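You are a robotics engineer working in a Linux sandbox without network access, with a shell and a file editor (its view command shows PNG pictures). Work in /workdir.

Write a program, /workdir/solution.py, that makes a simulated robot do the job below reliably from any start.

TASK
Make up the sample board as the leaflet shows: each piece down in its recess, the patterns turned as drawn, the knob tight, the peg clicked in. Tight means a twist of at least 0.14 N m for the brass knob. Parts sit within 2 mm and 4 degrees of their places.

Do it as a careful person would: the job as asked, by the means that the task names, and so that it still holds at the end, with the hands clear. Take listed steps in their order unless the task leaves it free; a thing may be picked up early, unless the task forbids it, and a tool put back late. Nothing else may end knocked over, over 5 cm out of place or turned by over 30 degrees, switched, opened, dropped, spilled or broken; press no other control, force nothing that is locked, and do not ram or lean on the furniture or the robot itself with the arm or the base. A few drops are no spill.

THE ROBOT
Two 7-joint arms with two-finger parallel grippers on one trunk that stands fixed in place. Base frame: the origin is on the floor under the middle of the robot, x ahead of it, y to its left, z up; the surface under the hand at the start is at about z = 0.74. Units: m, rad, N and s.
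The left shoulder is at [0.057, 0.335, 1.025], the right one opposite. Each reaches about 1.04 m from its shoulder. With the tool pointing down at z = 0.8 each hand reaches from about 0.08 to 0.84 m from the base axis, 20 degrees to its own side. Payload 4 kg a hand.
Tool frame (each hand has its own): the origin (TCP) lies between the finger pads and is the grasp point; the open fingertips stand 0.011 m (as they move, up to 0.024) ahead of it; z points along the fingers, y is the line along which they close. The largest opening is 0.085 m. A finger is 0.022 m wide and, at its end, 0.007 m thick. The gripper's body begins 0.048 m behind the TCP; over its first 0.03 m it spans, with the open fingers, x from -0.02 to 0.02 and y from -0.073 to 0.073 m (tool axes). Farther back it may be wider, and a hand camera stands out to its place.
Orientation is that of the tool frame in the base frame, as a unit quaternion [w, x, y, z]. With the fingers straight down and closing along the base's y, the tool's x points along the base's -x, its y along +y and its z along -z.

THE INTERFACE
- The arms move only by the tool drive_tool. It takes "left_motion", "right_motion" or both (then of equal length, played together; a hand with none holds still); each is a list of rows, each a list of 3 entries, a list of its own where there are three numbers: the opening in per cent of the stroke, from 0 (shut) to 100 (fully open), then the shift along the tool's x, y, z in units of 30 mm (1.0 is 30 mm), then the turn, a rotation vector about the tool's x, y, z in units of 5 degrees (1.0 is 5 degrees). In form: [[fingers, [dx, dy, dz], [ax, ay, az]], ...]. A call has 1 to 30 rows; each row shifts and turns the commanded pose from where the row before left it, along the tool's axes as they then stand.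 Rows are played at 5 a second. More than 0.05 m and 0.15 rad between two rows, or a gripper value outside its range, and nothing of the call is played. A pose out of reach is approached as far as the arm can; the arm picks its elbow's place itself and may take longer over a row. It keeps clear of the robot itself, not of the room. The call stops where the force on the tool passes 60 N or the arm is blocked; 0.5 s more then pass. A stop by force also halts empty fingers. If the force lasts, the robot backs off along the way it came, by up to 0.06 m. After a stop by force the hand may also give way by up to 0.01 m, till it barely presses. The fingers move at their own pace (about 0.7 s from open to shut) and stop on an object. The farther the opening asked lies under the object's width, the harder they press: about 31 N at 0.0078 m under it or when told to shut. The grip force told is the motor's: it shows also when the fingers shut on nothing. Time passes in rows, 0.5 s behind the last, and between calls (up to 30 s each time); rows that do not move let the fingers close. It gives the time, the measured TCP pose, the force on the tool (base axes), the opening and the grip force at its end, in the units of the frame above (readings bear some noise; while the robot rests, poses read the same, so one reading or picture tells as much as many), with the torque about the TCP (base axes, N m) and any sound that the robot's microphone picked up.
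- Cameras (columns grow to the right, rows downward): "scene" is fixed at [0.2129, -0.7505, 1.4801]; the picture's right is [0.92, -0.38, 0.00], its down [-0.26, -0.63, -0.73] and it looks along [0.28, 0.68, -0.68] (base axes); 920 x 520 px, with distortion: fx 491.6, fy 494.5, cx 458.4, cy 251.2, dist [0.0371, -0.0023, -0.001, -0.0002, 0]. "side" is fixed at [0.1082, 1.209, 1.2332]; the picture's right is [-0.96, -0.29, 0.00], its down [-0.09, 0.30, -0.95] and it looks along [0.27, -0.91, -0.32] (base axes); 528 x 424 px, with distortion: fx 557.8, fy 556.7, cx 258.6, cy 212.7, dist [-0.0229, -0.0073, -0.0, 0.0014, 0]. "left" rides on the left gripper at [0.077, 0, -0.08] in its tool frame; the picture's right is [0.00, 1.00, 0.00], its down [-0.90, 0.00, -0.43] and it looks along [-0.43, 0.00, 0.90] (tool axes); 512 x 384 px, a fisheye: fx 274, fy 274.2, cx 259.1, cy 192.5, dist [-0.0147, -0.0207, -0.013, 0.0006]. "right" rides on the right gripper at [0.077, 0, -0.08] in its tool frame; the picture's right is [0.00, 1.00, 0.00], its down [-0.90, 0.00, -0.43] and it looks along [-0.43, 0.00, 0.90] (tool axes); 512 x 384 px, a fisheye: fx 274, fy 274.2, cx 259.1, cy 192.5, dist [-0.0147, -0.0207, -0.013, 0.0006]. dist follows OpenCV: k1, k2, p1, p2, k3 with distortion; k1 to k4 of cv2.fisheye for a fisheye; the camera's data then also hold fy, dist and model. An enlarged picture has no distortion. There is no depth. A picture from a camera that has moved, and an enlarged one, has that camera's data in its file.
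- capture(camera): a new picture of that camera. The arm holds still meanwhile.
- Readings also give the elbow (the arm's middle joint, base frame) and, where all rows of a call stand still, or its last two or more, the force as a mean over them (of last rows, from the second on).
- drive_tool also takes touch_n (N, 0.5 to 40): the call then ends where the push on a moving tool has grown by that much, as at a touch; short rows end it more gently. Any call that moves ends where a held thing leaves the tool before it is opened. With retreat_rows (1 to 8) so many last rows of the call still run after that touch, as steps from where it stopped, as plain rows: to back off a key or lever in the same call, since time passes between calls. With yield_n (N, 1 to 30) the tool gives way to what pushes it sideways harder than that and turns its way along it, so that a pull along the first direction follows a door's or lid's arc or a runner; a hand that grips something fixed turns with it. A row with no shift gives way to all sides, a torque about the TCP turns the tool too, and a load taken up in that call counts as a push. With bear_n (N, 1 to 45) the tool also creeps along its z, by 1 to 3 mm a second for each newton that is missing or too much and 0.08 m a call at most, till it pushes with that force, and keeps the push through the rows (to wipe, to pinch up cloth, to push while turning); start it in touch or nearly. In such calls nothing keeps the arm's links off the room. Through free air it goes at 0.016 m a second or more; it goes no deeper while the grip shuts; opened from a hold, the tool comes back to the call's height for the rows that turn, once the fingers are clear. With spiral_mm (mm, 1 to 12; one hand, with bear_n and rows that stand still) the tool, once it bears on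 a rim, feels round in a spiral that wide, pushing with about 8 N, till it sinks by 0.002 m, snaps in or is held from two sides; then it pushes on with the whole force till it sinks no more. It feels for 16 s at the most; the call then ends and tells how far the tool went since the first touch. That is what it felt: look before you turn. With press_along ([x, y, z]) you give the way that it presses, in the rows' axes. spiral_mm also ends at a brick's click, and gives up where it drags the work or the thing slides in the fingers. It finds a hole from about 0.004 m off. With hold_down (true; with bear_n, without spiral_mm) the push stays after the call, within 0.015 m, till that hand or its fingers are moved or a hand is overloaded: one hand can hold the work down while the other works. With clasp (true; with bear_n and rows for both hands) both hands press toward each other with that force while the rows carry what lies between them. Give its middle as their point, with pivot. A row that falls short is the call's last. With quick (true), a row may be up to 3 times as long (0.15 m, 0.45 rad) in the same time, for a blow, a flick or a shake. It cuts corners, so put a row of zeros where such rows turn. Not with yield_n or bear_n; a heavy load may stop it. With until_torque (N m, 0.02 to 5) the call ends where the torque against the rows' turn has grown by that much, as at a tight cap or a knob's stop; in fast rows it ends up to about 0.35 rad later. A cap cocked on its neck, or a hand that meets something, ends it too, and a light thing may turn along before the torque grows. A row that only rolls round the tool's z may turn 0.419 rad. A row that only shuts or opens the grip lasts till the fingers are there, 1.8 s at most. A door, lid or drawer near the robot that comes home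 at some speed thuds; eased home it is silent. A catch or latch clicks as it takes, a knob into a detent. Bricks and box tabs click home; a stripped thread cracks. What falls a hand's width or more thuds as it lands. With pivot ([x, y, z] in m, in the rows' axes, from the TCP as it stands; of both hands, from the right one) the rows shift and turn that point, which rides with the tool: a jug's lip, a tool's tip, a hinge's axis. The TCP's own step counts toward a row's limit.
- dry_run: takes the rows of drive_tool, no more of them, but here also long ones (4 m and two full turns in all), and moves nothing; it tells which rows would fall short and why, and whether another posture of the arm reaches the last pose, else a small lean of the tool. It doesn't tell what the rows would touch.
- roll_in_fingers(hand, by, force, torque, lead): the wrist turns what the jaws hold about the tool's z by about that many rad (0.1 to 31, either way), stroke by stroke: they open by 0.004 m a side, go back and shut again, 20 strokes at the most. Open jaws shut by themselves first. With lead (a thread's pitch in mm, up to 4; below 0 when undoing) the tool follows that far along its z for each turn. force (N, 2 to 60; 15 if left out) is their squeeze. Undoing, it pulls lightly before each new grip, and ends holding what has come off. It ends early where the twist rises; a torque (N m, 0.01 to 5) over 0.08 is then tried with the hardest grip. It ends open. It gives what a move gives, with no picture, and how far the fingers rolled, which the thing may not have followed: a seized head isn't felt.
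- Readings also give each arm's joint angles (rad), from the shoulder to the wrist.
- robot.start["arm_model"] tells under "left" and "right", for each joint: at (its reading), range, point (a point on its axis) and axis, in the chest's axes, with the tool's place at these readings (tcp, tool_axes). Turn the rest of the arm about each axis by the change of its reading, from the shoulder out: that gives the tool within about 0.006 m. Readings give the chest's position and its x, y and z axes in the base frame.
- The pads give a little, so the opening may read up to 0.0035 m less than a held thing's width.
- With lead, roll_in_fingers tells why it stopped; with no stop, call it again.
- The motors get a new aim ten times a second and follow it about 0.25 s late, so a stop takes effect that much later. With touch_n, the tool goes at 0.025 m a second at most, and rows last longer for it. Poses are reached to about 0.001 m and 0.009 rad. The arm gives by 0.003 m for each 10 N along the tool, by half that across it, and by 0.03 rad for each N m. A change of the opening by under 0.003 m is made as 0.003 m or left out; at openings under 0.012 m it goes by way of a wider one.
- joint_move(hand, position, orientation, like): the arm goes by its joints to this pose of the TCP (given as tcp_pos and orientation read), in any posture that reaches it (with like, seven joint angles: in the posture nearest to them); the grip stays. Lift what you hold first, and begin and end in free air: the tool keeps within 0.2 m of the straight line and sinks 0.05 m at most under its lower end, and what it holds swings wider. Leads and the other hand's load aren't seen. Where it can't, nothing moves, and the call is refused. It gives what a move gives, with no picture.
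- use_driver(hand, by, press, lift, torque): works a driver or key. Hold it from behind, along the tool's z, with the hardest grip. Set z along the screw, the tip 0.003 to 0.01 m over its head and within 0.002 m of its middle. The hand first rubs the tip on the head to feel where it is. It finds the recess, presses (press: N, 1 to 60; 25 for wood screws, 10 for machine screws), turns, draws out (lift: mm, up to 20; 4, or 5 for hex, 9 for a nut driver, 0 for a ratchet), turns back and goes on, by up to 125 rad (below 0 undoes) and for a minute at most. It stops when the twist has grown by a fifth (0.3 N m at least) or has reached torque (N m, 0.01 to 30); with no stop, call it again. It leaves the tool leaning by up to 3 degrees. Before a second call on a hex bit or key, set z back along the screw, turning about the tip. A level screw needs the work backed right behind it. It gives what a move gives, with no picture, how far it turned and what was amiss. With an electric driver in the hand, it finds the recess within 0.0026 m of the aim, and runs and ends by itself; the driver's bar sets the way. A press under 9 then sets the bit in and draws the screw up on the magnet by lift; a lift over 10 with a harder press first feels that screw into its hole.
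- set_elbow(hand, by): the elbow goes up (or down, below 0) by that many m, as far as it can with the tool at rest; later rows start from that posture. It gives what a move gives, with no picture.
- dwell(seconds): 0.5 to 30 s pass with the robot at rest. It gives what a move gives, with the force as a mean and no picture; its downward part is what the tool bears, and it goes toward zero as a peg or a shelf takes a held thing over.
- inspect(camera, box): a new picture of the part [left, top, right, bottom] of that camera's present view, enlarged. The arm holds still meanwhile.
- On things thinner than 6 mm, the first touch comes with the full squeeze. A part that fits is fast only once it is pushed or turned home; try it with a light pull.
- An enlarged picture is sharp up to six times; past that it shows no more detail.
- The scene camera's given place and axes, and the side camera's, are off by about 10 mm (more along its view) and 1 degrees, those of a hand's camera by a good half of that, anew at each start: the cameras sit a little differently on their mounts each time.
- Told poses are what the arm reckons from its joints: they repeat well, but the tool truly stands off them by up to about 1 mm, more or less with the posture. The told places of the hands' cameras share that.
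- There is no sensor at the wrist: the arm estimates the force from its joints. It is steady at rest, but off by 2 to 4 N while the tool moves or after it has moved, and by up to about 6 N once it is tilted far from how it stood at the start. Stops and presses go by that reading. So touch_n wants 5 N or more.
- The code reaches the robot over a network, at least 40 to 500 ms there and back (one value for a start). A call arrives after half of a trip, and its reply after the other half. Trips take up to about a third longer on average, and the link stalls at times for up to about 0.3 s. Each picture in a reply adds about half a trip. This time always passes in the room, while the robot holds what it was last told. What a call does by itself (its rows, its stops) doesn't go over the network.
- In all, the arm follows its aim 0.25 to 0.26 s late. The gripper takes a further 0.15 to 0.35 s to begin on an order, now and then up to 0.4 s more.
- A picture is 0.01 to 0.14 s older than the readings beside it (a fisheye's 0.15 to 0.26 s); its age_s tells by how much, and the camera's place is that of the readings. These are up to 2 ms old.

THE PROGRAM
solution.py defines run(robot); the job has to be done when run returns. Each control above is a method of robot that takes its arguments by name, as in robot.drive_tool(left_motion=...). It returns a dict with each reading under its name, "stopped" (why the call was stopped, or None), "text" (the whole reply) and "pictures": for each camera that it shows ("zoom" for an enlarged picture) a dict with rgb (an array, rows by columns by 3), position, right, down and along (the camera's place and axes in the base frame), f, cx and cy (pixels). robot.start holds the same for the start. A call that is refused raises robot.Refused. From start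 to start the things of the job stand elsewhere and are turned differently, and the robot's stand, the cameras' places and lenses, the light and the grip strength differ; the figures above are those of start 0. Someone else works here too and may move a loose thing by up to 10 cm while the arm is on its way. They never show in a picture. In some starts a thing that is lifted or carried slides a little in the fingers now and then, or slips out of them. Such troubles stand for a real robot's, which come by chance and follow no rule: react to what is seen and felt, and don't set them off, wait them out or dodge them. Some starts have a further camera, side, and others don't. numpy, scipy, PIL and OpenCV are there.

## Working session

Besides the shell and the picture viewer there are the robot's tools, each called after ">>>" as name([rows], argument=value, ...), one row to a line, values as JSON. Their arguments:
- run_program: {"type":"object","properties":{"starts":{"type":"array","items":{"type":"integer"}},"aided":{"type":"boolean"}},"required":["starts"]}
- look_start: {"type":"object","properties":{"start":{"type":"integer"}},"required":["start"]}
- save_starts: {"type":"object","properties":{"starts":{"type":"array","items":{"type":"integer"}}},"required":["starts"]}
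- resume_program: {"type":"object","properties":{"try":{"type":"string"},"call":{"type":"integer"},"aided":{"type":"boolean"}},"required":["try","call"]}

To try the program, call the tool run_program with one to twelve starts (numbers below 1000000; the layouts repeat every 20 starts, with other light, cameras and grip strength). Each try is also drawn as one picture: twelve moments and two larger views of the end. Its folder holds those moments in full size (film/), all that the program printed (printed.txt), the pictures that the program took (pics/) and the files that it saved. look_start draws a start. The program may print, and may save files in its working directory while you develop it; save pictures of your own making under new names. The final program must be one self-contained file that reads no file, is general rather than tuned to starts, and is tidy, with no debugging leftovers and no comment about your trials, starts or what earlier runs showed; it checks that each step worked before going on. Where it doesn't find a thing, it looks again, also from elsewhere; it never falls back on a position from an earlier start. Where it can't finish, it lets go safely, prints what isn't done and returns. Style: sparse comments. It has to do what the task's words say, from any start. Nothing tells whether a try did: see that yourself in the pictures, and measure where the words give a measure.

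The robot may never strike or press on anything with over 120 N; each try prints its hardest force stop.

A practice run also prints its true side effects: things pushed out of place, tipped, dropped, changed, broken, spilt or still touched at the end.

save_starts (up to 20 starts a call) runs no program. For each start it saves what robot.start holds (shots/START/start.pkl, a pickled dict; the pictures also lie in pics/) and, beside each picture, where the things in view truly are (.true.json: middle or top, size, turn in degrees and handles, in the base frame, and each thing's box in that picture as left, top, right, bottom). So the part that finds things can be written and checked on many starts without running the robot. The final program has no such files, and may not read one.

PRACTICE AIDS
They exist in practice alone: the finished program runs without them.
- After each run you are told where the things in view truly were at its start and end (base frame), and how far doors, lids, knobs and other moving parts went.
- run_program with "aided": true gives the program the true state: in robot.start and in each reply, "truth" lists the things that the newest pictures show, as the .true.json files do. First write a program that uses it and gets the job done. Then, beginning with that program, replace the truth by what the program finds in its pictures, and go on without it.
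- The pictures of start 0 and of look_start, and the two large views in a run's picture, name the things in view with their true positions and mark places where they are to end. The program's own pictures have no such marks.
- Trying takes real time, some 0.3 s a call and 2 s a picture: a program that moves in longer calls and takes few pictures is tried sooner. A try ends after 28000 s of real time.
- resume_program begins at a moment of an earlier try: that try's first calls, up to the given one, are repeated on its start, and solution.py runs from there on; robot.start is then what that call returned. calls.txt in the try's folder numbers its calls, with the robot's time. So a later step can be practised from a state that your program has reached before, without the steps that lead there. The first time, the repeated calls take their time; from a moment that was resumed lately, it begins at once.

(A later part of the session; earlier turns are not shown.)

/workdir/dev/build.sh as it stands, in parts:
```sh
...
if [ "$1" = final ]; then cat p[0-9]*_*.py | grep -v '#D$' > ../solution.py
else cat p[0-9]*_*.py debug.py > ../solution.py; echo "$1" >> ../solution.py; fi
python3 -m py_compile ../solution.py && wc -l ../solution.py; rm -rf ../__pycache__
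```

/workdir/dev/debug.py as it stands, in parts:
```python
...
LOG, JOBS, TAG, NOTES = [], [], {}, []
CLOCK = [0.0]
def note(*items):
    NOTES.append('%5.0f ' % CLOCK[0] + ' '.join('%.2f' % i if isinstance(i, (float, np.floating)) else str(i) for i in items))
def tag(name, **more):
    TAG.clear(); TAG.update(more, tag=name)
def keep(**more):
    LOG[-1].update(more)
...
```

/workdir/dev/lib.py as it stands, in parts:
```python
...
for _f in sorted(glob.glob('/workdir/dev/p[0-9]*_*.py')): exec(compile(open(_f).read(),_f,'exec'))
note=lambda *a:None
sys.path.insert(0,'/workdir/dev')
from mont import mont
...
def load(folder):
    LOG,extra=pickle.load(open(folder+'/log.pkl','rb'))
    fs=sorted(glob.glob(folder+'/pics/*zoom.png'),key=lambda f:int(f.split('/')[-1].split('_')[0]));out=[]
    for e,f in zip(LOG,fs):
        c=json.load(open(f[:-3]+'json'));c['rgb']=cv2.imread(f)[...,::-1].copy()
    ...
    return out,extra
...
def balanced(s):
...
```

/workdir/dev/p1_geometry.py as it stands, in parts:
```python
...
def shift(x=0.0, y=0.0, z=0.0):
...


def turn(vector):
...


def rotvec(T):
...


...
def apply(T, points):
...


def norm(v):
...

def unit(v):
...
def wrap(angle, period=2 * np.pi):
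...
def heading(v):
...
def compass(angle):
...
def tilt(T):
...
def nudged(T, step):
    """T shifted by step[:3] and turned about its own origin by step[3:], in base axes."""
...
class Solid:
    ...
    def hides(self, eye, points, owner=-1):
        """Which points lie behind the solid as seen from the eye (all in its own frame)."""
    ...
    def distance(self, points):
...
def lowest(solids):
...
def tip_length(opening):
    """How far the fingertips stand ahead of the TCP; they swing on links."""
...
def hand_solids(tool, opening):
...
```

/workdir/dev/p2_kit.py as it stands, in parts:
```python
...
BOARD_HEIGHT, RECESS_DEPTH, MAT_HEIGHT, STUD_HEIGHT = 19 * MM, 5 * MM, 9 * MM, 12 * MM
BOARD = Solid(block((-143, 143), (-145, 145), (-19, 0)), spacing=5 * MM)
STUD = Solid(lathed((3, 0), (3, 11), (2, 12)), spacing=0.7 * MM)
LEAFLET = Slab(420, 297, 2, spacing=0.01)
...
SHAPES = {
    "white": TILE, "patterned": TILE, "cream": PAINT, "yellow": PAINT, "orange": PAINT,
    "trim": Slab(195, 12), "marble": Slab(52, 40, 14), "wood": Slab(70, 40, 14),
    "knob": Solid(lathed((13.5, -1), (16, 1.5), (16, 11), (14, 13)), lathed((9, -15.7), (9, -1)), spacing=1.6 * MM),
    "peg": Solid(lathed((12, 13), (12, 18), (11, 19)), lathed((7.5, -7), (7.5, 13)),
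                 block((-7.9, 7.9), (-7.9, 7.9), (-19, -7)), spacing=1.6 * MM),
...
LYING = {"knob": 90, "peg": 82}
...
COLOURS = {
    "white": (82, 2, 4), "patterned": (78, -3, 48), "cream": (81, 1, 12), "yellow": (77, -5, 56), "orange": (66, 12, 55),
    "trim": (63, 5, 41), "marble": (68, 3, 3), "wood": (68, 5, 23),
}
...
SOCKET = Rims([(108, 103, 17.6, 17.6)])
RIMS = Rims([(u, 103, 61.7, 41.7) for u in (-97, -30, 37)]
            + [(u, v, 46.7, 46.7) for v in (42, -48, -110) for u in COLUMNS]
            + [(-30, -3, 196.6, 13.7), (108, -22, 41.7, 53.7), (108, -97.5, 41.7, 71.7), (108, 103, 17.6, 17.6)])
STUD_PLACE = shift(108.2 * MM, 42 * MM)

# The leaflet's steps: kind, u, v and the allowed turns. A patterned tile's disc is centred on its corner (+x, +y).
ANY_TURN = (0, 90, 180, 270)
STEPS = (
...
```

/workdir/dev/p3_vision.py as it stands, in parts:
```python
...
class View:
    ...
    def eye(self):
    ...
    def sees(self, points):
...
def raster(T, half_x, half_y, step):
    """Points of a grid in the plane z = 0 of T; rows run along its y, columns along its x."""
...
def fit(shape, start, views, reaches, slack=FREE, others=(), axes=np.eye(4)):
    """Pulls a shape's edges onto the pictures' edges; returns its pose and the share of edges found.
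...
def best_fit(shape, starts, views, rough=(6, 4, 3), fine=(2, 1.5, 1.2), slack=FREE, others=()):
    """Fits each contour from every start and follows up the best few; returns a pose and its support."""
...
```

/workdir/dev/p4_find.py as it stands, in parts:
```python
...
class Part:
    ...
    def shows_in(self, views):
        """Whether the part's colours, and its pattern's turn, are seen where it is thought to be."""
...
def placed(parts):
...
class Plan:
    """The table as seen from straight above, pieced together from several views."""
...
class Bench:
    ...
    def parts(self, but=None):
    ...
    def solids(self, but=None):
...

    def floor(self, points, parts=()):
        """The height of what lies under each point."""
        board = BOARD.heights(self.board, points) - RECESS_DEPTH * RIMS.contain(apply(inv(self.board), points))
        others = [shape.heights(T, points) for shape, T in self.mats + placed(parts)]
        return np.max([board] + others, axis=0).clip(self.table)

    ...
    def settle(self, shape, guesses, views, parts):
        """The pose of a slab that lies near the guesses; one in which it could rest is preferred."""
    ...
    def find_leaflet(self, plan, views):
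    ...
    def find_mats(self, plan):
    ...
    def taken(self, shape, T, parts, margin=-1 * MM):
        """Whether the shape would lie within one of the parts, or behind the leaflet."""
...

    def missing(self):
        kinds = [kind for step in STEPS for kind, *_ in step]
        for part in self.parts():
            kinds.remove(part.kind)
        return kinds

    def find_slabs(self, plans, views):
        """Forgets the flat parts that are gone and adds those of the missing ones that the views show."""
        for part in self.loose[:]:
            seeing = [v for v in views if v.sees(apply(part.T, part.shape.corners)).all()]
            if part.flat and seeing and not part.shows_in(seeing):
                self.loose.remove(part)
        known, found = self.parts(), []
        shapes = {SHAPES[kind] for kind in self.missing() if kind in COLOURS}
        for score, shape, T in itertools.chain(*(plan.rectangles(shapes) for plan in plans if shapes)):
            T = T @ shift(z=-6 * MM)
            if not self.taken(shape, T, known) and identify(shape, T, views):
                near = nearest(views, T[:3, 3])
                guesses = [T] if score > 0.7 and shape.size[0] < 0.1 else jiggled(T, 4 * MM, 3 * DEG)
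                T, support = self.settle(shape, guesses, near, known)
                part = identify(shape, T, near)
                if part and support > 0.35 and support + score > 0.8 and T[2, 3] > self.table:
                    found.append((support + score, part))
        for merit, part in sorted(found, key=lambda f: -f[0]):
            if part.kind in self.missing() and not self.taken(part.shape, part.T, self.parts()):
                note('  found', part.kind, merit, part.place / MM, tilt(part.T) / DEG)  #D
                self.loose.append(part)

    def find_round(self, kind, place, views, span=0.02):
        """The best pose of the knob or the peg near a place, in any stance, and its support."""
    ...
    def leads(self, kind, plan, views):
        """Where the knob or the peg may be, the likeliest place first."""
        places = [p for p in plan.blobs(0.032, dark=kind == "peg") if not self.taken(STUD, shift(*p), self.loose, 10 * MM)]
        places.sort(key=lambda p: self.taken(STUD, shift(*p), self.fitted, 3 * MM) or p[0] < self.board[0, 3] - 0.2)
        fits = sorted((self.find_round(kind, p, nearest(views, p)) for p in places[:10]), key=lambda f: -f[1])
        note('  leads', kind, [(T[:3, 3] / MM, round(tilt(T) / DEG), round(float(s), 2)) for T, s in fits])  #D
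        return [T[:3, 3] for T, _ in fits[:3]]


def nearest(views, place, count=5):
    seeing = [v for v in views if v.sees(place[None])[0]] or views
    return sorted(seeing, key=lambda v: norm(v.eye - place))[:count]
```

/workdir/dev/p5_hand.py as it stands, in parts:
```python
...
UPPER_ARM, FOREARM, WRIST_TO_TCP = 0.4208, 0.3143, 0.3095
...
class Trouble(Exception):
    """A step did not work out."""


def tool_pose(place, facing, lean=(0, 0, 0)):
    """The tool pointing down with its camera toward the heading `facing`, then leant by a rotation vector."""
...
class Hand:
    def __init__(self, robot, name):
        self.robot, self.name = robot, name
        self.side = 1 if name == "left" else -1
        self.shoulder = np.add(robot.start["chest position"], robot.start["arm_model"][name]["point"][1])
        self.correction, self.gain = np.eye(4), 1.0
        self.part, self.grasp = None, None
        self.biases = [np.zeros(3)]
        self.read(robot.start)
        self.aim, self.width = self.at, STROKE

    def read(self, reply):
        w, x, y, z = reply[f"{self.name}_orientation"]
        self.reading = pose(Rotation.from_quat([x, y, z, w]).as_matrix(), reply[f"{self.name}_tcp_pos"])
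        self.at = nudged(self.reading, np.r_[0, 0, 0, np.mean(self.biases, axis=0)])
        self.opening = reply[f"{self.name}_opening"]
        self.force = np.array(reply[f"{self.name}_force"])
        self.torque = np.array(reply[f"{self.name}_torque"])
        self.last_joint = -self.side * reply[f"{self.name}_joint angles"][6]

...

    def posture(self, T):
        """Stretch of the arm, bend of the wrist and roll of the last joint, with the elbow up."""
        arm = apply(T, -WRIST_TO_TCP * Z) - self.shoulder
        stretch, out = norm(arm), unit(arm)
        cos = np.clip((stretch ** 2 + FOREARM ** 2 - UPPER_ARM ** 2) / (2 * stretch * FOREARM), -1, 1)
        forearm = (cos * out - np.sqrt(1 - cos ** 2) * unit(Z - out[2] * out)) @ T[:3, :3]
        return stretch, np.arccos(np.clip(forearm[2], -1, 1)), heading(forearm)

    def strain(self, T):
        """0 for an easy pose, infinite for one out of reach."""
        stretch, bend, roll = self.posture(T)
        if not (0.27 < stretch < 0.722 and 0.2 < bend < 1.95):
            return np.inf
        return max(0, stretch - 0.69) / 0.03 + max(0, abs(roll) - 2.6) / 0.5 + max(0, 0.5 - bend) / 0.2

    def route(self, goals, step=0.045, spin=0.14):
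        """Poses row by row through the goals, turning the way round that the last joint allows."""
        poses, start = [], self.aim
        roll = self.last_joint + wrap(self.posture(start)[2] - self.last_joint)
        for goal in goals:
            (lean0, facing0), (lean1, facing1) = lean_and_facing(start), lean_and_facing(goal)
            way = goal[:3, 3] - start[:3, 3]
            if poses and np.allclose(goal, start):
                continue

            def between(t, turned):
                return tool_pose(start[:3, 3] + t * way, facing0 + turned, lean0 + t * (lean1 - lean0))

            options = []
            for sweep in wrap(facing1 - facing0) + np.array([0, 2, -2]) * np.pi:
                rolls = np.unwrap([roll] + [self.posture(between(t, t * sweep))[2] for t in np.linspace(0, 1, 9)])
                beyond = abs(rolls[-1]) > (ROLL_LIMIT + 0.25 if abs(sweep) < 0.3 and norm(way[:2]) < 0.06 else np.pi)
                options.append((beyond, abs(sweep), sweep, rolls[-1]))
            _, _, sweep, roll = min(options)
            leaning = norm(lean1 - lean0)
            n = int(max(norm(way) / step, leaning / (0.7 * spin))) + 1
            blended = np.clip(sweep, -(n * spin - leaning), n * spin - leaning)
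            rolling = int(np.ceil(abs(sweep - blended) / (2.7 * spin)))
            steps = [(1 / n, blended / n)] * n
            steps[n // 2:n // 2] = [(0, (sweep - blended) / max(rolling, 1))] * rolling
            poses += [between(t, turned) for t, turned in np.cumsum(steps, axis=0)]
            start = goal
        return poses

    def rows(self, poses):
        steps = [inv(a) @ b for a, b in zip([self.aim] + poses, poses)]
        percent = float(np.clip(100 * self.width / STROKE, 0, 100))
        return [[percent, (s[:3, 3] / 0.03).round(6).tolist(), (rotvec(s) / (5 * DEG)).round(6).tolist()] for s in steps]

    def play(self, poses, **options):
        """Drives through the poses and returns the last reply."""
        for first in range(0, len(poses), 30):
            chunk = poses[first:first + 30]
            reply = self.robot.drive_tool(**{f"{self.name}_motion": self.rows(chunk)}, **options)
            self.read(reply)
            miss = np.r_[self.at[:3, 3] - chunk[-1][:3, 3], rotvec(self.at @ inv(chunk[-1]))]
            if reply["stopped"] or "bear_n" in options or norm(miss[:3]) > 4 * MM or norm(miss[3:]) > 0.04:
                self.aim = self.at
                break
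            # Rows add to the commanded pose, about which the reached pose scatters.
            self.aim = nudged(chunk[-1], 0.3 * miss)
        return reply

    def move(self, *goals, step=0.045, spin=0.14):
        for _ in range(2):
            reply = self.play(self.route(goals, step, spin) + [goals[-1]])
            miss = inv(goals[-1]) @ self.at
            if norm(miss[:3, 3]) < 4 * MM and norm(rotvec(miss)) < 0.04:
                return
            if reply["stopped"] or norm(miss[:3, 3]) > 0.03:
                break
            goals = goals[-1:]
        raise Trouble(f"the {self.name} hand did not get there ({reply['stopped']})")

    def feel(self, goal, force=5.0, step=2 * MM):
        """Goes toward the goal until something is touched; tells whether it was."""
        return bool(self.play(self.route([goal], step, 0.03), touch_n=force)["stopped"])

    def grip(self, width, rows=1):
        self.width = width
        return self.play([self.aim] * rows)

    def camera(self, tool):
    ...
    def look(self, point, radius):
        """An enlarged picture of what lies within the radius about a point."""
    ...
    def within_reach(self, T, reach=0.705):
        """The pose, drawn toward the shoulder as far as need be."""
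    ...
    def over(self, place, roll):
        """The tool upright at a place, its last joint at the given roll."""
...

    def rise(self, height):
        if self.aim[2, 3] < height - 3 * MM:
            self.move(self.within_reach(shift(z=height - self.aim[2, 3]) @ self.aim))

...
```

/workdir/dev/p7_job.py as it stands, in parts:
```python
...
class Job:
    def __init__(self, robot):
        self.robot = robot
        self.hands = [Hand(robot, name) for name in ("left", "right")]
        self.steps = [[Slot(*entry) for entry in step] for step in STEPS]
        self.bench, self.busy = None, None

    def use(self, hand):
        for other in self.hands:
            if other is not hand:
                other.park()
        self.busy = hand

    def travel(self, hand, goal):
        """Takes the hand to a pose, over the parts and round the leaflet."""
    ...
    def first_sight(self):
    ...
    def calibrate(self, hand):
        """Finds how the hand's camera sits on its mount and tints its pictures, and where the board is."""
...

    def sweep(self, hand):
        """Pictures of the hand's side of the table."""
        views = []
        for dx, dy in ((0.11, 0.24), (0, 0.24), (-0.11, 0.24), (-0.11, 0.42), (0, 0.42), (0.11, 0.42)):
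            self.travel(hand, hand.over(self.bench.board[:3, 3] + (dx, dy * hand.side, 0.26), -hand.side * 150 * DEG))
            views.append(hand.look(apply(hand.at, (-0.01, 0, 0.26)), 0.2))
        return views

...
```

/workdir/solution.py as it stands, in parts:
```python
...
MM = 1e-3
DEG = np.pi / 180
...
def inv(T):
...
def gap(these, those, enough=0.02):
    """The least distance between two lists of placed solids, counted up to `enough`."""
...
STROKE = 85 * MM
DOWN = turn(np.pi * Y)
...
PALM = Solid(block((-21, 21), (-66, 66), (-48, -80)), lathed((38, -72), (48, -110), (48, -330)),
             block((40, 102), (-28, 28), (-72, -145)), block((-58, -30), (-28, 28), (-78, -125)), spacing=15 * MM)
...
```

```bash
cd /workdir/dev && export OMP_NUM_THREADS=1 OPENBLAS_NUM_THREADS=1 && python3 - <<'E'
def sub(f,a,b):
    s=open(f).read(); assert a in s,(f,a); open(f,'w').write(s.replace(a,b))
s=open('p4_find.py').read()
s=s[:s.index('def nearest(')]
s=s.replace('near = nearest(views','near = self.nearest(views')
a=s.index('        fits = sorted((self.find_round(')
b=s.index("        note('  leads'")
s=s[:a]+'''        fits = [self.find_round(kind, place, self.nearest(views, place)) for place in places[:6]]
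        fits = sorted(((T, support - 0.04 * rank) for rank, (T, support) in enumerate(fits)), key=lambda f: -f[1])
'''+s[b:]
s=s.replace('''    def missing(self):''','''    def nearest(self, views, place):
        seeing = [v for v in views if v.sees(place[None])[0]
                  and not any(sheet.hides(apply(inv(S), v.eye), apply(inv(S), [place]))[0] for sheet, S in self.leaflet)]
        return sorted(seeing or views, key=lambda v: norm(v.eye - place))[:5]

    def refind(self, part, view):
        """Brings a loose part's pose up to date, or forgets the part if it is no longer there."""
        others = self.parts(but=part)
        if part.flat:
            T, support = self.settle(part.shape, [part.T], [view], others)
        else:
            T, support = best_fit(part.shape, [part.T], [view], slack=(0.01, 0.01, 1 * MM, 0.03, 0.03, 0.1))
        note(' refind', support, (T - part.T)[:3, 3] / MM, tilt(part.T) / DEG, tilt(T) / DEG); keep(fit=T)  #D
        part.T = T
        if support < 0.45 or not part.shows_in([view]) or self.taken(part.shape, T, self.fitted, -3 * MM):
            self.loose.remove(part)
        return part in self.loose

    def board_in(self, view, others=()):
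        """The board's pose as this view shows it, and its support."""
        T, support = fit(RIMS, self.board, [view], (3, 2, 1.5, 1, 1), (3 * MM, 3 * MM, 1 * MM, 0.004, 0.004, 0.01),
                         list(others) + placed(self.parts()))
        note(' board', support, (T - self.board)[:3, 3] / MM, rotvec(T @ inv(self.board)) / MM); keep(board=T)  #D
        return T, support

    def missing(self):''')
open('p4_find.py','w').write(s)

sub('p5_hand.py','''    """A step did not work out."""
''','''    """A step did not work out; `place` is where things may now lie otherwise than thought."""

    def __init__(self, message, place=None):
        super().__init__(message)
        self.place = place
''')
sub('p5_hand.py','''        self.part, self.grasp = None, None
        self.biases = [np.zeros(3)]
''','''        self.part, self.hold, self.grasp = None, None, None
        self.biases, self.heard = [np.zeros(3)], ""
''')
sub('p5_hand.py','''        self.force = np.array(reply[f"{self.name}_force"])
        self.torque = np.array(reply[f"{self.name}_torque"])
''','''        self.force = np.array(reply[f"{self.name}_force"])  #D
        self.heard += str(reply.get("heard") or "")
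''')
s=open('p5_hand.py').read()
a=s.index('    def posture('); b=s.index('    def route(')
s=s[:a]+'''    def posture(self, T):
        """Stretch of the arm, bend of the wrist, roll of the last joint and twist of the forearm, with the elbow up."""
        arm = apply(T, -WRIST_TO_TCP * Z) - self.shoulder
        stretch, out = norm(arm), unit(arm)
        up = unit(Z - out[2] * out)
        cos = np.clip((stretch ** 2 + FOREARM ** 2 - UPPER_ARM ** 2) / (2 * stretch * FOREARM), -1, 1)
        sin = np.sqrt(1 - cos ** 2)
        forearm = (cos * out - sin * up) @ T[:3, :3]
        twist = np.arctan2(compass(heading(out) + np.pi / 2) @ T[:3, 2], -(sin * out + cos * up) @ T[:3, 2])
        return stretch, np.arccos(np.clip(forearm[2], -1, 1)), heading(forearm), twist

    def strain(self, T):
        """0 for an easy pose, infinite for one out of reach."""
        stretch, bend, roll, twist = self.posture(T)
        if not (0.27 < stretch < 0.722 and 0.2 < bend < 1.95 and abs(twist) < 1.2):
            return np.inf
        return (max(0, stretch - 0.69) / 0.03 + max(0, abs(roll) - 2.6) / 0.5
                + max(0, 0.5 - bend, bend - 1.75) / 0.2 + twist ** 2)

'''+s[b:]
a=s.index('    def play('); b=s.index('    def feel(')
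s=s[:a]+'''    def play(self, poses, **options):
        """Drives through the poses and returns the last reply."""
        for first in range(0, len(poses), 30):
            chunk = poses[first:first + 30]
            reply = self.robot.drive_tool(**{f"{self.name}_motion": self.rows(chunk)}, **options)
            self.read(reply)
            miss = np.r_[self.at[:3, 3] - chunk[-1][:3, 3], rotvec(self.at @ inv(chunk[-1]))]
            short = reply["stopped"] or not self.is_at(chunk[-1])
            # Rows add to the commanded pose, about which the reached pose scatters.
            self.aim = self.at if short else nudged(chunk[-1], 0.3 * miss)
            if self.part and self.opening < self.hold.width - 5.5 * MM:
                lost, self.part = self.part, None
                raise Trouble(f"the {lost.kind} slipped out of the fingers", apply(self.at, self.grasp[:3, 3]))
            if short:
                break
        return reply

    def is_at(self, T):
        miss = inv(T) @ self.at
        return norm(miss[:3, 3]) < 4 * MM and norm(rotvec(miss)) < 0.04

    def move(self, *goals):
        for _ in range(3):
            reply = self.play(self.route(goals) + [goals[-1]])
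            if self.is_at(goals[-1]):
                return
            note('  short', self.name, (self.at - goals[-1])[:3, 3] / MM, rotvec(inv(goals[-1]) @ self.at) / DEG, reply['stopped'], np.array(reply[self.name + '_joint angles']), np.array(self.posture(self.at)) * 100)  #D
            if reply["stopped"] or norm((self.at - goals[-1])[:3, 3]) > 0.03:
                break
            goals = goals[-1:]
        raise Trouble(f"the {self.name} hand was held up on its way")

'''+s[b:]
s=s.replace('''    def grip(self, width, rows=1):
        self.width = width
        return self.play([self.aim] * rows)
''','''    def grip(self, width):
        self.width = float(np.clip(width, 0, STROKE))
        self.play([self.aim] * 2)

    def let_go(self):
        spare, self.part = 6 * MM if self.part.flat else 12 * MM, None
        self.grip(self.opening + spare)

    def roll(self, turns, torque):
        """Screws what is between the fingers, on or off; tells whether the twist rose to the torque."""
        reply = self.robot.roll_in_fingers(hand=self.name, by=2 * np.pi * turns, lead=float(np.sign(turns)), torque=torque)
        self.read(reply)
        self.aim, self.width = self.at, self.opening
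        return "torque asked" in (reply["stopped"] or "")
''')
s=s.replace("percent = float(np.clip(100 * self.width / STROKE, 0, 100))","percent = float(min(100 * self.width / STROKE, 100))")
a=s.index('    def rise(')
s=s[:a]+'''    def rise(self, by):
        self.move(self.within_reach(shift(z=by) @ self.aim, 0.728))


'''
open('p5_hand.py','w').write(s)
E
cat > p6_plan.py <<'E'
# ---------------------------------------------------------------- ways to hold and to place

PICK_SPARES, PLACE_SPARES = (16, 10, 6), (5,)


class Hold:
    """A way to grip a part: the tool's pose in the part's frame.

    The tool is turned `about` the part's z and leans by `lean` (degrees) about the line between the pads,
    which passes through `pinch`. The fingertips end at `tips` from there, along the tool's x and z (mm)."""

    def __init__(self, about, lean, width, pinch, tips=(0, 0), cost=0.0, final=True):
        self.T = (turn(about * DEG * Z) @ shift(*np.array(pinch) * MM) @ turn(lean * DEG * Y) @ DOWN
                  @ shift(tips[0] * MM, 0, tips[1] * MM - tip_length(width)))
        self.lean, self.width, self.cost, self.final = lean, width, cost, final


def holds_of(kind):
    if kind in COLOURS:
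        sizes = SHAPES[kind].size
        return [Hold(a, lean, width, (off - 5 * np.sign(lean), 0, 6 - sizes[2] / MM / 2 + 11 * abs(np.sin(lean * DEG))),
                     cost=abs(lean) / 10 + abs(off) / 9)
                for a, width in zip(ANY_TURN, (sizes[1], sizes[0]) * 2) if width < 0.075
                for lean in (0, 10, -10, 20, -20) for off in (0, 9, -9)]
    # Leans, width, height of the pinch, fingertips. The steep holds serve to stand a part up, a quarter turn at a time.
    table = {"knob": [((0, 25, 35, 45, 60, 85), 32, 6, (0, 7.5)), ((135, 180), 18, -12, (2, 5.5))],
             "peg": [((0, 15, 82), 24, 16, (0, 8.5)), ((30, 40, 50), 24, 16, (-3.5, 6)), ((135, 180), 16, -13, (6, 4))]}
    # The peg is put in only with its foot in the camera's sight.
    finals = (0, -15) if kind == "peg" else (0,)
    return [Hold(a, sign * lean, width * MM, (0, 0, height), (sign * aside, ahead), lean / 10 * (sign * lean in finals),
                 sign * lean in finals)
            for leans, width, height, (aside, ahead) in table[kind] for lean in leans
            for sign in ((1, -1) if lean else (0,)) for a in range(0, 360, 90 if width == 16 else 30)]


HOLDS = {kind: holds_of(kind) for kind in SHAPES}


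class Slot:
    def __init__(self, kind, u, v, turns):
        self.kind, self.part = kind, None
        height = -SHAPES[kind].corners[:, 2].min() - (0 if kind == "knob" else RECESS_DEPTH)
        self.seats = [shift(u * MM, v * MM, height) @ turn(angle * DEG * Z) for angle in turns]


def backed(tool, by):
    return tool @ shift(z=-by)


def crowding(bench, part, tool, width, spares):
    """How tight it is round the open fingers (0 for roomy, infinite for no room), and the opening to use."""
    near = [(s, T) for s, T in bench.solids(part) if s is LEAFLET or s.distance(apply(inv(T), tool[:3, 3])) < 0.2]
    options = [(2 * (4 / side - 1) + 2 * (spares[0] / spare - 1), side * MM, min(width + spare * MM, STROKE))
               for spare in spares for side in (4, 2.5, 1.2)]
    for cost, side, opening in sorted(options):
        poses = [shift(*side * compass(a * DEG)) @ tool for a in ANY_TURN] + [backed(tool, d) for d in (0.015, 0.05)]
        sweep = [hand_solids(T, opening) for T in poses] + [hand_solids(tool, width), [(PALM, shift(z=-5 * MM) @ tool)]]
        if all(lowest(solids) > bench.table + 0.2 * MM and gap(solids, near, MM) > 0.2 * MM for solids in sweep):
            return cost, opening
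    return np.inf, STROKE


def cheapest(options, surcharge):
    """The option of least cost plus surcharge, working out as few surcharges as may be; None if all are infinite."""
    best, least = None, np.inf
    for option in sorted(options, key=lambda o: o[0]):
        if option[0] >= least:
            break
        total = option[0] + surcharge(*option[1:])
        if total < least:
            best, least = option[1:], total
    return best


class Planner:
    """Chooses the next move toward filling one of some slots of one kind, with the bench as it is now."""

    def __init__(self, bench, hands, slots):
        self.bench, self.hands, self.slots, self.kind = bench, hands, slots, slots[0].kind
        self.pick_cost, self.seatings = functools.cache(self.pick_cost), functools.cache(self.seatings)

    @staticmethod
    def effort(hand, tool):
        slant = np.pi - tilt(tool)
        return hand.strain(tool) + 4 * slant ** 2 if slant < 1 and abs(tool[2, 1]) < 0.6 else np.inf

    def grips(self, kind, T):
        """The holds in which a hand can reach a part that lies at T, with their costs."""
        for hand, hold in itertools.product(self.hands, HOLDS[kind]):
            cost = hold.cost + self.effort(hand, T @ hold.T) + 0.5 * hand.parked
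            if cost < np.inf:
                yield cost, hand, hold

    def pick_cost(self, part, hold):
        return crowding(self.bench, part, part.T @ hold.T, hold.width, PICK_SPARES)[0]

    def seatings(self, hand, hold):
        """The seats to which a hand can bring a part in this hold, with their costs."""
        tools = [(self.bench.board @ seat @ hold.T, slot, seat) for slot in self.slots for seat in slot.seats if hold.final]
        options = [(hand.strain(tool) + norm(tool[:3, 3] - hand.shoulder), slot, seat) for tool, slot, seat in tools]
        return [option for option in options if option[0] < np.inf]

    def direct(self):
        """The easiest way to take a part straight to a slot: hand, part, hold, slot and seat; or None."""
        bench, options = self.bench, []
        for part in (p for p in bench.loose if p.kind == self.kind):
            for cost, hand, hold in self.grips(part.kind, part.T):
                cost, roll = cost - 10 * bench.on_board(part), hand.posture(part.T @ hold.T)[2]
                options += [(cost + more + abs(hand.posture(bench.board @ seat @ hold.T)[2] - roll) / 10, hand, part, hold, slot, seat)
                            for more, slot, seat in self.seatings(hand, hold)]

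        def surcharge(hand, part, hold, slot, seat):
            T, in_the_way = bench.board @ seat, placed(p for p in bench.loose if p is not part)
            if self.pick_cost(part, hold) == np.inf or gap([(part.shape, shift(z=6 * MM) @ T)], in_the_way) < MM:
                return np.inf
            return self.pick_cost(part, hold) + crowding(bench, part, T @ hold.T, hold.width, PLACE_SPARES)[0]
        return cheapest(options, surcharge)

    def resting_places(self, part):
        """Roomy places on the mats, as parts in the stances worth having, with their costs."""
        bench = self.bench
        mats = [(T @ shift(z=MAT_HEIGHT / 2), mat.size[:2] / 2 - 0.05) for mat, T in bench.mats]
        beside = [(bench.board @ shift(u, 0, -BOARD_HEIGHT), (0.04, 0.08)) for u in (-0.28, 0.28)]
        spots = np.vstack([raster(T, *half, 0.04).reshape(-1, 3) for T, half in mats or beside])
        things = [(BOARD, bench.board)] + bench.leaflet + placed(bench.parts(but=part))
        room = np.min([s.distance(apply(inv(T), spots + 5 * MM * Z)) for s, T in things], axis=0) - norm(part.shape.size[:2]) / 2
        stances = [(0, np.eye(4))]
        if not part.flat:
            stances += [(20, turn(-LYING[part.kind] * DEG * Y) @ turn(a * DEG * Z)) for a in (0, 180)] + [(40, DOWN)]
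        turns = [(cost, turn(yaw * DEG * Z) @ T) for cost, T in stances for yaw in range(0, 360, 30)]
        turns = [(cost, shift(z=-lowest([(part.shape, T)])) @ T) for cost, T in turns]
        return [(cost + 100 * max(0, 0.05 - free) + norm(spot - part.place), Part(part.kind, shift(*spot) @ T))
                for spot, free in zip(spots, room) if free > 5 * MM for cost, T in turns]

    def outlook(self, part):
        """0 if a part that lies so can be fitted or stood up next, or is not wanted yet."""
        if part.kind != self.kind or tilt(part.T) > 2:
            return 0
        useful = self.seatings if tilt(part.T) < 0.5 else lambda _, hold: 30 < abs(hold.lean) < 50
        return 0 if any(cost < 6 and useful(hand, hold) for cost, hand, hold in self.grips(part.kind, part.T)) else 50

    def detour(self, part, grips):
        """The best way to put a part down elsewhere: hand, hold and the part's pose there; or None."""
        places, outlook, options = self.resting_places(part), functools.cache(self.outlook), []
        for cost, hand, hold in grips:
            # Turned about its own axis, the part lies down with the fingers on either side.
            spin = turn((np.pi / 2 - heading(hold.T[:3, 1])) * Z)
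            options += [(cost + more + self.effort(hand, rest.T @ spin @ hold.T), hand, hold, rest.T @ spin, rest)
                        for more, rest in places]

        def surcharge(hand, hold, T, rest):
            return outlook(rest) + crowding(self.bench, part, T @ hold.T, hold.width, (12,))[0]
        choice = cheapest(options, surcharge)
        return choice and choice[:3]

    def preparation(self):
        """A move that clears the way, stands the part up or brings it in reach: part, hand, hold and pose; or None."""
        loose = self.bench.loose
        wanted = [p for p in loose if p.kind == self.kind]
        neighbours = [(gap(placed([p]), placed(wanted), 0.04), p) for p in loose if p not in wanted]
        neighbours = [p for apart, p in sorted(neighbours, key=lambda n: n[0]) if apart < 0.04]
        for part in dict.fromkeys([p for p in loose if self.bench.on_board(p)] + wanted + neighbours):
            groups = {}
            for grip in self.grips(part.kind, part.T):
                groups.setdefault((grip[1], grip[2].lean), []).append((grip[0], *grip))
            grips = [cheapest(group, lambda _, __, hold: self.pick_cost(part, hold)) for group in groups.values()]
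            grips = [(cost + self.pick_cost(part, hold), hand, hold) for cost, hand, hold in filter(None, grips)]
            if choice := self.detour(part, grips):
                return part, *choice
        return None


E
python3 - <<'E'
def sub(f,a,b):
    s=open(f).read(); assert a in s,(f,a); open(f,'w').write(s.replace(a,b))
sub('p4_find.py','''    def floor(self''','''    def on_board(self, part):
        return bool((np.abs(apply(inv(self.board), part.place))[:2] < BOARD.size[:2] / 2).all())

    def floor(self''')
sub('p5_hand.py','''        self.biases, self.heard = [np.zeros(3)], ""
''','''        self.biases, self.heard, self.parked = [np.zeros(3)], "", False
''')
s=open('p7_job.py').read()
s=s.replace('''        self.bench, self.busy = None, None

    def use(self, hand):
        for other in self.hands:
            if other is not hand:
                other.park()
        self.busy = hand
''','''        self.bench, self.unsure = None, None

    def park(self, hand):
        if not hand.parked:
            place = hand.shoulder + (0.3, 0.21 * hand.side, -0.02)
            self.travel(hand, hand.over(place, np.clip(hand.last_joint, -2.5, 2.5)))
            hand.parked = True

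    def use(self, hand):
        self.park(self.hands[hand is self.hands[0]])
        hand.parked = False
''')
a=s.index('    def sweep(')
s=s[:a]+'''    def sweep(self, hand, spread=1.0):
        """Pictures of the hand's side of the table."""
        self.use(hand)
        hand.width, views = STROKE, []
        for dx, dy in ((0.11, 0.24), (0, 0.24), (-0.11, 0.24), (-0.11, 0.42), (0, 0.42), (0.11, 0.42)):
            place = self.bench.board[:3, 3] + (dx * spread, (0.33 + (dy - 0.33) * spread ** 2) * hand.side, 0.26)
            self.travel(hand, hand.over(place, -hand.side * 150 * DEG / spread))
            views.append(hand.look(apply(hand.at, (-0.01, 0, 0.26)), 0.2))
        return views

    def close_looks(self, place, radius, count=2):
        """Pictures of a place from near by and from different sides."""
        hand = min(self.hands, key=lambda h: norm(h.shoulder - place) + 0.08 * h.parked)
        self.use(hand)
        hand.width = STROKE
        views, facings = [], []
        for _ in range(count):
            options = []
            for facing, higher in itertools.product(np.arange(0, 360, 15) * DEG, (0, 0.06, 0.15)):
                wish = tool_pose(place + 0.025 * compass(facing) + (0.04 + radius + higher) * Z, facing)
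                tool = hand.within_reach(wish)
                cost = (min(hand.strain(tool), 20) + (norm((tool - wish)[:3, 3]) + higher) / 0.03
                        + abs(hand.posture(tool)[2] - hand.last_joint) / 3
                        + sum(3 * max(0, 1.9 - abs(wrap(facing - f))) for f in facings))
                options.append((cost, tool, facing))
            choice = cheapest(options, lambda T, _: 0 if gap(hand.solids(T), self.bench.leaflet) > 0.012 else np.inf)
            if not choice:
                raise Trouble("the leaflet is in the way")
            facings.append(choice[1])
            self.travel(hand, choice[0])
            views.append(hand.look(place, radius))
        return views

    def locate(self, kind, place):
        """Looks closely for the knob or the peg at a place; tells whether it is there."""
        tag('locate', kind=kind, place=place)  #D
        T, support = self.bench.find_round(kind, place, self.close_looks(place, 0.05), 0.024)
        note('  locate', kind, support, T[:3, 3] / MM, tilt(T) / DEG, (T[:3, 3] - place) / MM); keep(fit=T)  #D
        if support > 0.42:
            self.bench.loose.append(Part(kind, T))
        return support > 0.42

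    def take_stock(self, plans, views):
        self.bench.find_slabs(plans, views)
        for kind in LYING:
            if kind in self.bench.missing():
                any(self.locate(kind, place) for place in self.bench.leads(kind, plans[0], views))
        note('missing', self.bench.missing())  #D

    def explore(self):
        self.first_sight()
        views = []
        for hand in self.hands[::-1]:
            self.use(hand)
            tag('cal')  #D
            self.calibrate(hand)
            tag('survey')  #D
            views += self.sweep(hand)
        plan = Plan(views, self.bench.board, 0.62, 0.32)
        self.bench.find_leaflet(plan, views)
        self.bench.find_mats(plan)
        self.take_stock([plan], views)

    def search_near(self, place):
        frame = shift(*place[:2], self.bench.board[2, 3])
        tag('near', place=place)  #D
        views = self.close_looks(frame[:3, 3], 0.16, 3)
        self.take_stock([Plan(views, shift(z=higher) @ frame, 0.22, 0.22) for higher in (0, 15 * MM)], views)

    def search_table(self, spread):
        board = self.bench.board
        tag('table')  #D
        views = self.close_looks(board[:3, 3], 0.18)
        for hand in sorted(self.hands, key=lambda h: h.parked):
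            views += self.sweep(hand, spread)
        self.take_stock([Plan(views, board, 0.75, 0.4), Plan(views, shift(z=15 * MM) @ board, 0.2, 0.2)], views)

    # ------------------------------------------------------------ moving parts

    def pick(self, hand, part, hold):
        bench, place = self.bench, part.place
        self.use(hand)
        note('PICK', hand.name, part.kind, place / MM, 'lean', hold.lean, hold.cost)  #D
        hand.width = crowding(bench, part, part.T @ hold.T, hold.width, PICK_SPARES)[1]
        self.travel(hand, backed(part.T @ hold.T, 0.05))
        tag('pick', kind=part.kind, T=part.T)  #D
        if not bench.refind(part, hand.look(place, 0.03 + part.shape.size.max() / 2)):
            raise Trouble(f"the {part.kind} is no longer where it was", place)
        grip = part.T @ hold.T
        tightness, opening = crowding(bench, part, shift(z=0.5 * MM) @ grip, hold.width, PICK_SPARES)
        if tightness == np.inf:
            raise Trouble(f"the {part.kind} needs another hold")
        hand.width = opening
        hand.move(backed(grip, 0.035))
        touched = hand.feel(grip, 8, 5 * MM) and norm((hand.at - grip)[:3, 3]) > 2 * MM
        if not touched:
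            hand.grip(hold.width - 9 * MM)
        note(' grip', touched, hand.opening / MM, hand.force, (hand.at - grip)[:3, 3] / MM, tightness)  #D
        if not -4.5 * MM < hand.opening - hold.width < 2.5 * MM:
            hand.grip(opening)
            hand.move(backed(grip, 0.05))
            bench.loose.remove(part)
            raise Trouble(f"the fingers did not get hold of the {part.kind}", place)
        bench.loose.remove(part)
        hand.part, hand.hold, hand.grasp = part, hold, inv(hand.at) @ part.T

    def see_held(self, hand, radius):
        """Looks how the part sits in the fingers; returns the picture and the part's pose in it."""
        shape = hand.part.shape
        tag('hover', kind=hand.part.kind, T=hand.at @ hand.grasp)  #D
        view = hand.look(apply(hand.at, hand.grasp[:3, 3] + radius / 4 * X), radius)
        starts = [view.tool @ shift(dx * MM, 0, dz * MM) @ hand.grasp for dx in (0, 5, -5) for dz in (0, 4)]
        T, support = best_fit(shape, starts, [view], (4, 3, 2, 1.5), (1.2, 1, 1))
        change = inv(view.tool) @ T; keep(fit=T)  #D
        note(' held', support, (change - hand.grasp)[:3, 3] / MM, rotvec(change @ inv(hand.grasp)) / DEG)  #D
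        if support > 0.35:
            hand.grasp = inv(view.tool) @ T
        return view, view.tool @ hand.grasp

    def set_down(self, hand, T):
        part = hand.part
        note('SET DOWN', part.kind, T[:3, 3] / MM, tilt(T) / DEG)  #D
        self.travel(hand, shift(z=0.025) @ T @ hand.hold.T)
        self.see_held(hand, 0.03 + part.shape.size.max() / 2)
        goal = T @ inv(hand.grasp)
        hand.move(shift(z=0.015) @ goal)
        hand.feel(shift(z=-0.015) @ goal)
        note(' touch', (hand.at - goal)[:3, 3] / MM)  #D
        hand.let_go()
        self.unsure = T[:3, 3]
        hand.rise(0.05)
        if part.flat:
            self.bench.loose.append(Part(part.kind, T))
        if part.flat or self.locate(part.kind, T[:3, 3]):
            self.unsure = None

    def insert(self, hand, seat):
        """Lines the held part up by eye and lowers it until it has found its way in; returns its seat as seen."""
        bench, part = self.bench, hand.part
        rim, entered, force, landmark = FITS.get(part.kind, FITS["flat"])
        self.travel(hand, shift(z=rim + 0.012) @ bench.board @ seat @ inv(hand.grasp))
        for dx, dy in ((0, 0), (0, 0), (0.7, 0), (-0.7, 0), (0, 0.7), (0, -0.7)):
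            view, held = self.see_held(hand, 0.085 if part.flat else 0.045)
            board, support = bench.board_in(view, [(part.shape, held)])
            if landmark:
                shape, at = landmark
                T, support = fit(shape, board @ at, [view], (2, 1.5, 1, 1), (2 * MM, 2 * MM) + (1e-5,) * 4, [(part.shape, held)])
                note(' landmark', support, (T - board @ at)[:3, 3] / MM); keep(board=T @ inv(at))  #D
                board = T @ inv(at)
            home = board @ seat @ inv(hand.grasp) @ shift(dx * MM, dy * MM)
            if crowding(bench, part, shift(z=2.5 * MM) @ home, hand.hold.width, (2,))[0] == np.inf:
                raise Trouble(f"the {part.kind} has slid too far in the fingers")
            hand.move(shift(z=rim + 0.009) @ home)
            touched = hand.feel(shift(z=entered - 6 * MM) @ home, force)
            note(' touch', touched, (hand.at - home)[:3, 3] / MM, rotvec(hand.at @ inv(home)) / DEG)  #D
            if hand.at[2, 3] - home[2, 3] < entered:
                return board @ seat
            hand.move(shift(z=rim + 0.012) @ home)
        raise Trouble(f"the {part.kind} does not go in", home[:3, 3])

    def tighten(self, hand, seat):
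        """Screws the knob, which sits loosely on the stud, down until it is tight."""
        shape, tight = SHAPES["knob"], False
        for _ in range(10):
            tag('screw', kind='knob', T=seat)  #D
            view = hand.look(seat[:3, 3], 0.045)
            starts = [shift(z=height * MM) @ seat for height in (0, 3, 6, 9)]
            T, support = best_fit(shape, starts, [view], (3, 2, 1.5), (1.2, 1, 1), (1 * MM, 1 * MM, 0.01, 0.1, 0.1, 0.1))
            height = T[2, 3] - seat[2, 3]
            note(' screw', support, (T - seat)[:3, 3] / MM, tilt(T) / DEG, tight); keep(fit=T)  #D
            if support < 0.4 or tight and height < 2 * MM:
                return tight
            hand.move(shift(z=height) @ seat @ hand.hold.T)
            if tight:
                hand.roll(-1, 2 * TIGHT)
            tight = hand.roll(2, TIGHT)
        return False

    def click(self, seat):
        """Presses on the peg's head with shut fingers; tells whether it clicked."""
        top = seat[:3, 3] + (SHAPES["peg"].size[2] / 2 + tip_length(0)) * Z
        options = [(hand.strain(tool) + hand.parked + abs(hand.posture(tool)[2] - hand.last_joint) / 3, hand, tool)
                   for hand in self.hands for tool in (tool_pose(top, a * DEG) for a in range(0, 360, 30))]
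        choice = cheapest(options, lambda _, tool: crowding(self.bench, None, tool, 0, (1,))[0])
        if not choice:
            return False
        hand, tool = choice
        self.use(hand)
        hand.width, hand.heard = 0, ""
        self.travel(hand, backed(tool, 0.015))
        hand.feel(backed(tool, -0.013), 32)
        note(' pressed', (hand.at - tool)[:3, 3] / MM, hand.heard)  #D
        hand.rise(0.05)
        return clicked(hand)

    def is_seated(self, part, views):
        """Whether the views show the part lying true in its place on the board."""
        bench = self.bench
        others = placed(bench.parts(but=part))
        T, support = best_fit(part.shape, [part.T], views, (4, 3, 2, 1.5), (1.2, 1, 1), (2 * MM, 2 * MM, 5 * MM, 0.2, 0.2, 0.05), others)
        expected = np.mean([apply(bench.board_in(v, [(part.shape, T)])[0] @ inv(bench.board) @ part.T, part.shape.corners)
                            for v in views], axis=0)
        off = apply(T, part.shape.corners) - expected
        note(' seated', support, off.mean(0) / MM, off[:, 2].max() / MM, tilt(T) / DEG, part.shows_in(views)); keep(fit=T)  #D
        return support > 0.45 and norm(off.mean(0)) < 2.5 * MM and off[:, 2].max() < 2.5 * MM and part.shows_in(views)

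    def fit_part(self, hand, slot, seat):
        bench = self.bench
        part = Part(slot.kind, bench.board @ seat)
        hand.heard = ""
        seen = self.insert(hand, seat)
        if part.kind == "peg":
            hand.feel(shift(z=-0.01) @ hand.aim, PUSH)
            note(' pushed', (hand.at - seen @ inv(hand.grasp))[:3, 3] / MM, hand.heard)  #D
        hand.let_go()
        self.unsure = part.place
        fast = self.tighten(hand, seen) if part.kind == "knob" else part.flat or clicked(hand)
        hand.rise(0.05)
        tag('check', kind=part.kind, T=part.T)  #D
        radius = 0.04 + part.shape.size.max() / 2
        if not (self.is_seated(part, [hand.look(part.place, radius)]) or self.is_seated(part, self.close_looks(part.place, radius))):
            raise Trouble(f"the {part.kind} is not down in its place", part.place)
        if not (fast or part.kind == "peg" and self.click(part.T)):
            raise Trouble(f"the {part.kind} is not fast", part.place)
        slot.part, self.unsure = part, None
        bench.fitted.append(part)

    # ------------------------------------------------------------ the steps

    def advance(self, slots, setbacks):
        """Makes one move toward filling one of the slots."""
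        bench, kind = self.bench, slots[0].kind
        planner = Planner(bench, self.hands, slots)
        if holding := [hand for hand in self.hands if hand.part]:
            self.put_aside(holding[0], planner)
        elif self.unsure is not None:
            place, self.unsure = self.unsure, None
            self.search_near(place)
        elif not any(part.kind == kind for part in bench.loose):
            self.search_table(1 + 0.15 * ((setbacks + 1) % 4))
        elif choice := planner.direct():
            hand, part, hold, slot, seat = choice
            self.pick(hand, part, hold)
            self.fit_part(hand, slot, seat)
        elif choice := planner.preparation():
            part, hand, hold, T = choice
            self.pick(hand, part, hold)
            self.set_down(hand, T)
        else:
            part = next(part for part in bench.loose if part.kind == kind)
            bench.loose.remove(part)
            raise Trouble(f"the {kind} cannot be taken hold of", part.place)

    def put_aside(self, hand, planner):
        choice = planner.detour(hand.part, [(0, hand, hand.hold)])
        self.set_down(hand, choice[2] if choice else hand.part.T)

    def fill(self, slots):
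        setbacks = 0
        while (empty := [slot for slot in slots if not slot.part]) and setbacks < 16:
            try:
                self.advance(empty, setbacks)
            except (Trouble, self.robot.Refused) as trouble:
                note('TROUBLE', trouble)  #D
                print(f"Trying again: {trouble}")
                if getattr(trouble, "place", None) is not None:
                    self.unsure = trouble.place
            setbacks = 0 if any(slot.part for slot in empty) else setbacks + 1

    def work(self):
        self.explore()
        for step in self.steps:
            for kind, slots in itertools.groupby(step, key=lambda slot: slot.kind):
                if ONLY and kind not in ONLY: continue  #D
                self.fill(list(slots))
        for hand in self.hands:
            self.park(hand)
        print("Not done:", [slot.kind for step in self.steps for slot in step if not slot.part and (not ONLY or slot.kind in ONLY)])


def clicked(hand):
    return "snap" in hand.heard or "click" in hand.heard


def run(robot):
    job = Job(robot)
    JOBS.append(job)  #D
    job.work()


'''
open('p7_job.py','w').write(s)
sub('p2_kit.py','''
# The leaflet's steps''','''
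# Over its seat: the height at which a part meets the rim and under which it has entered; the push (N); a landmark.
FITS = {
    "flat": (RECESS_DEPTH, 2.3 * MM, 5, None),
    "knob": (STUD_HEIGHT, 9 * MM, 6, (STUD, STUD_PLACE)),
    "peg": (RECESS_DEPTH, 3.4 * MM, 9, (SOCKET, np.eye(4))),
}
TIGHT = 0.22
PUSH = 23

# The leaflet's steps''')
sub('debug.py','CLOCK = [0.0]','CLOCK = [0.0]\nONLY = None')
sub('lib.py','note=lambda *a:None','note=lambda *a:None\nkeep=tag=lambda *a,**k:None')
E
cat > t29.py <<'E'
exec(open('lib.py').read())
class R: pass
for s in map(int,sys.argv[1:]):
    V,B=balanced(s); b=bench(s)
    b.loose=[p for p in b.loose if p.flat]
    views=[v for v in V if v.e['tag']=='survey']
    plan=Plan(views,b.board,.62,.32)
    for kind in('knob','peg'):
        p=b.leads(kind,plan,views)[0]
        b.loose.append(Part(kind,b.find_round(kind,p,b.nearest(views,p))[0]))
    pickle.dump((b.board,[(m.size,T) for m,T in b.mats],[T for _,T in b.leaflet],[(p.kind,p.T) for p in b.loose]),open(f'/tmp/bench{s}.pkl','wb'))
E
cat > t30.py <<'E'
exec(open('lib.py').read())
class R: pass
for s in map(int,sys.argv[1:]):
    b=bench(s); r=R(); r.start=pickle.load(open(f'/workdir/shots/{s}/start.pkl','rb'))
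    job=Job(r); out=[]; t0=time.time()
    for step in job.steps:
        for kind,slots in itertools.groupby(step,key=lambda s:s.kind):
            slots=list(slots);n=0
            while (empty:=[q for q in slots if not q.part]) and n<5:
                P=Planner(b,job.hands,empty);t=time.time()
                if c:=P.direct():
                    hand,part,hold,slot,seat=c
                    pc=P.pick_cost(part,hold);st=max(hand.strain(part.T@hold.T),hand.strain(b.board@seat@hold.T))
                    if pc>1.3 or st>1.2 or abs(hold.lean)>10: out.append('%s:%s l%d c%.1f s%.1f'%(kind,hand.name[0],hold.lean,pc,st))
                    b.loose.remove(part);part.T=b.board@seat;b.fitted.append(part);slot.part=part;n=0
                elif c:=P.preparation():
                    part,hand,hold,T=c;n+=1
                    out.append('[%s/%s %s l%d c%.1f t%d>%d %.0fs]'%(kind,part.kind,hand.name[0],hold.lean,P.pick_cost(part,hold),tilt(part.T)/DEG,round(tilt(T)/DEG),time.time()-t));part.T=T
                else: out.append('NO '+kind);break
                for h in job.hands: h.parked=h is not hand
    print(s,'%.0fs'%(time.time()-t0),'; '.join(out),flush=True)
E
(python3 t29.py 0 1 2 3 4 5 6 7 8 9 > /tmp/o1 2>&1 &  python3 t29.py 10 11 12 13 14 15 16 17 18 19 > /tmp/o2 2>&1; wait); cat /tmp/o1 /tmp/o2
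(timeout 400 python3 t30.py 0 1 2 3 4 5 6 7 8 9 > /tmp/o1 2>&1 & timeout 400 python3 t30.py 10 11 12 13 14 15 16 17 18 19 > /tmp/o2 2>&1; wait); cat /tmp/o1 /tmp/o2
```

```text
0 4s [knob/knob r l-135 c0.0 t178>90 0s]; [knob/knob l l-45 c0.0 t90>0 0s]
1 4s yellow:l l0 c0.0 s1.2
2 4s 
3 6s [knob/knob r l-135 c0.0 t178>90 0s]; [knob/knob r l85 c0.0 t90>90 0s]; [knob/knob r l45 c0.0 t90>0 1s]; [peg/peg l l0 c0.0 t1>0 1s]; peg:r l-15 c0.0 s0.9
4 4s NO peg
5 4s peg:r l-15 c0.0 s0.1
6 4s white:l l-20 c0.0 s0.2
7 5s [knob/knob r l-85 c1.2 t78>90 0s]; [knob/knob l l-45 c0.0 t90>0 0s]; peg:l l-15 c0.0 s0.4
8 4s [knob/knob r l35 c0.0 t62>0 0s]
9 4s patterned:r l-10 c3.3 s0.0; peg:l l-15 c0.0 s0.5
10 4s peg:l l-15 c0.0 s0.0
11 4s trim:l l20 c8.0 s0.4; NO peg
12 4s peg:l l-15 c0.0 s0.1
13 4s peg:l l-15 c0.0 s0.1
14 4s 
15 4s peg:l l-15 c0.0 s0.1
16 4s [orange/peg l l0 c0.0 t0>0 1s]; NO orange; marble:r l-20 c0.0 s0.8; peg:l l-15 c0.0 s0.2
17 4s [knob/knob r l-135 c0.0 t178>90 0s]; [knob/knob l l-45 c0.0 t90>0 0s]
18 5s [knob/knob r l-135 c0.0 t179>90 0s]; [knob/knob l l-45 c0.0 t90>0 1s]
19 4s white:l l-10 c0.0 s1.3; cream:r l-20 c0.0 s0.7; [peg/peg r l-82 c0.0 t82>82 0s]; [peg/peg l l-40 c0.0 t82>0 1s]
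```

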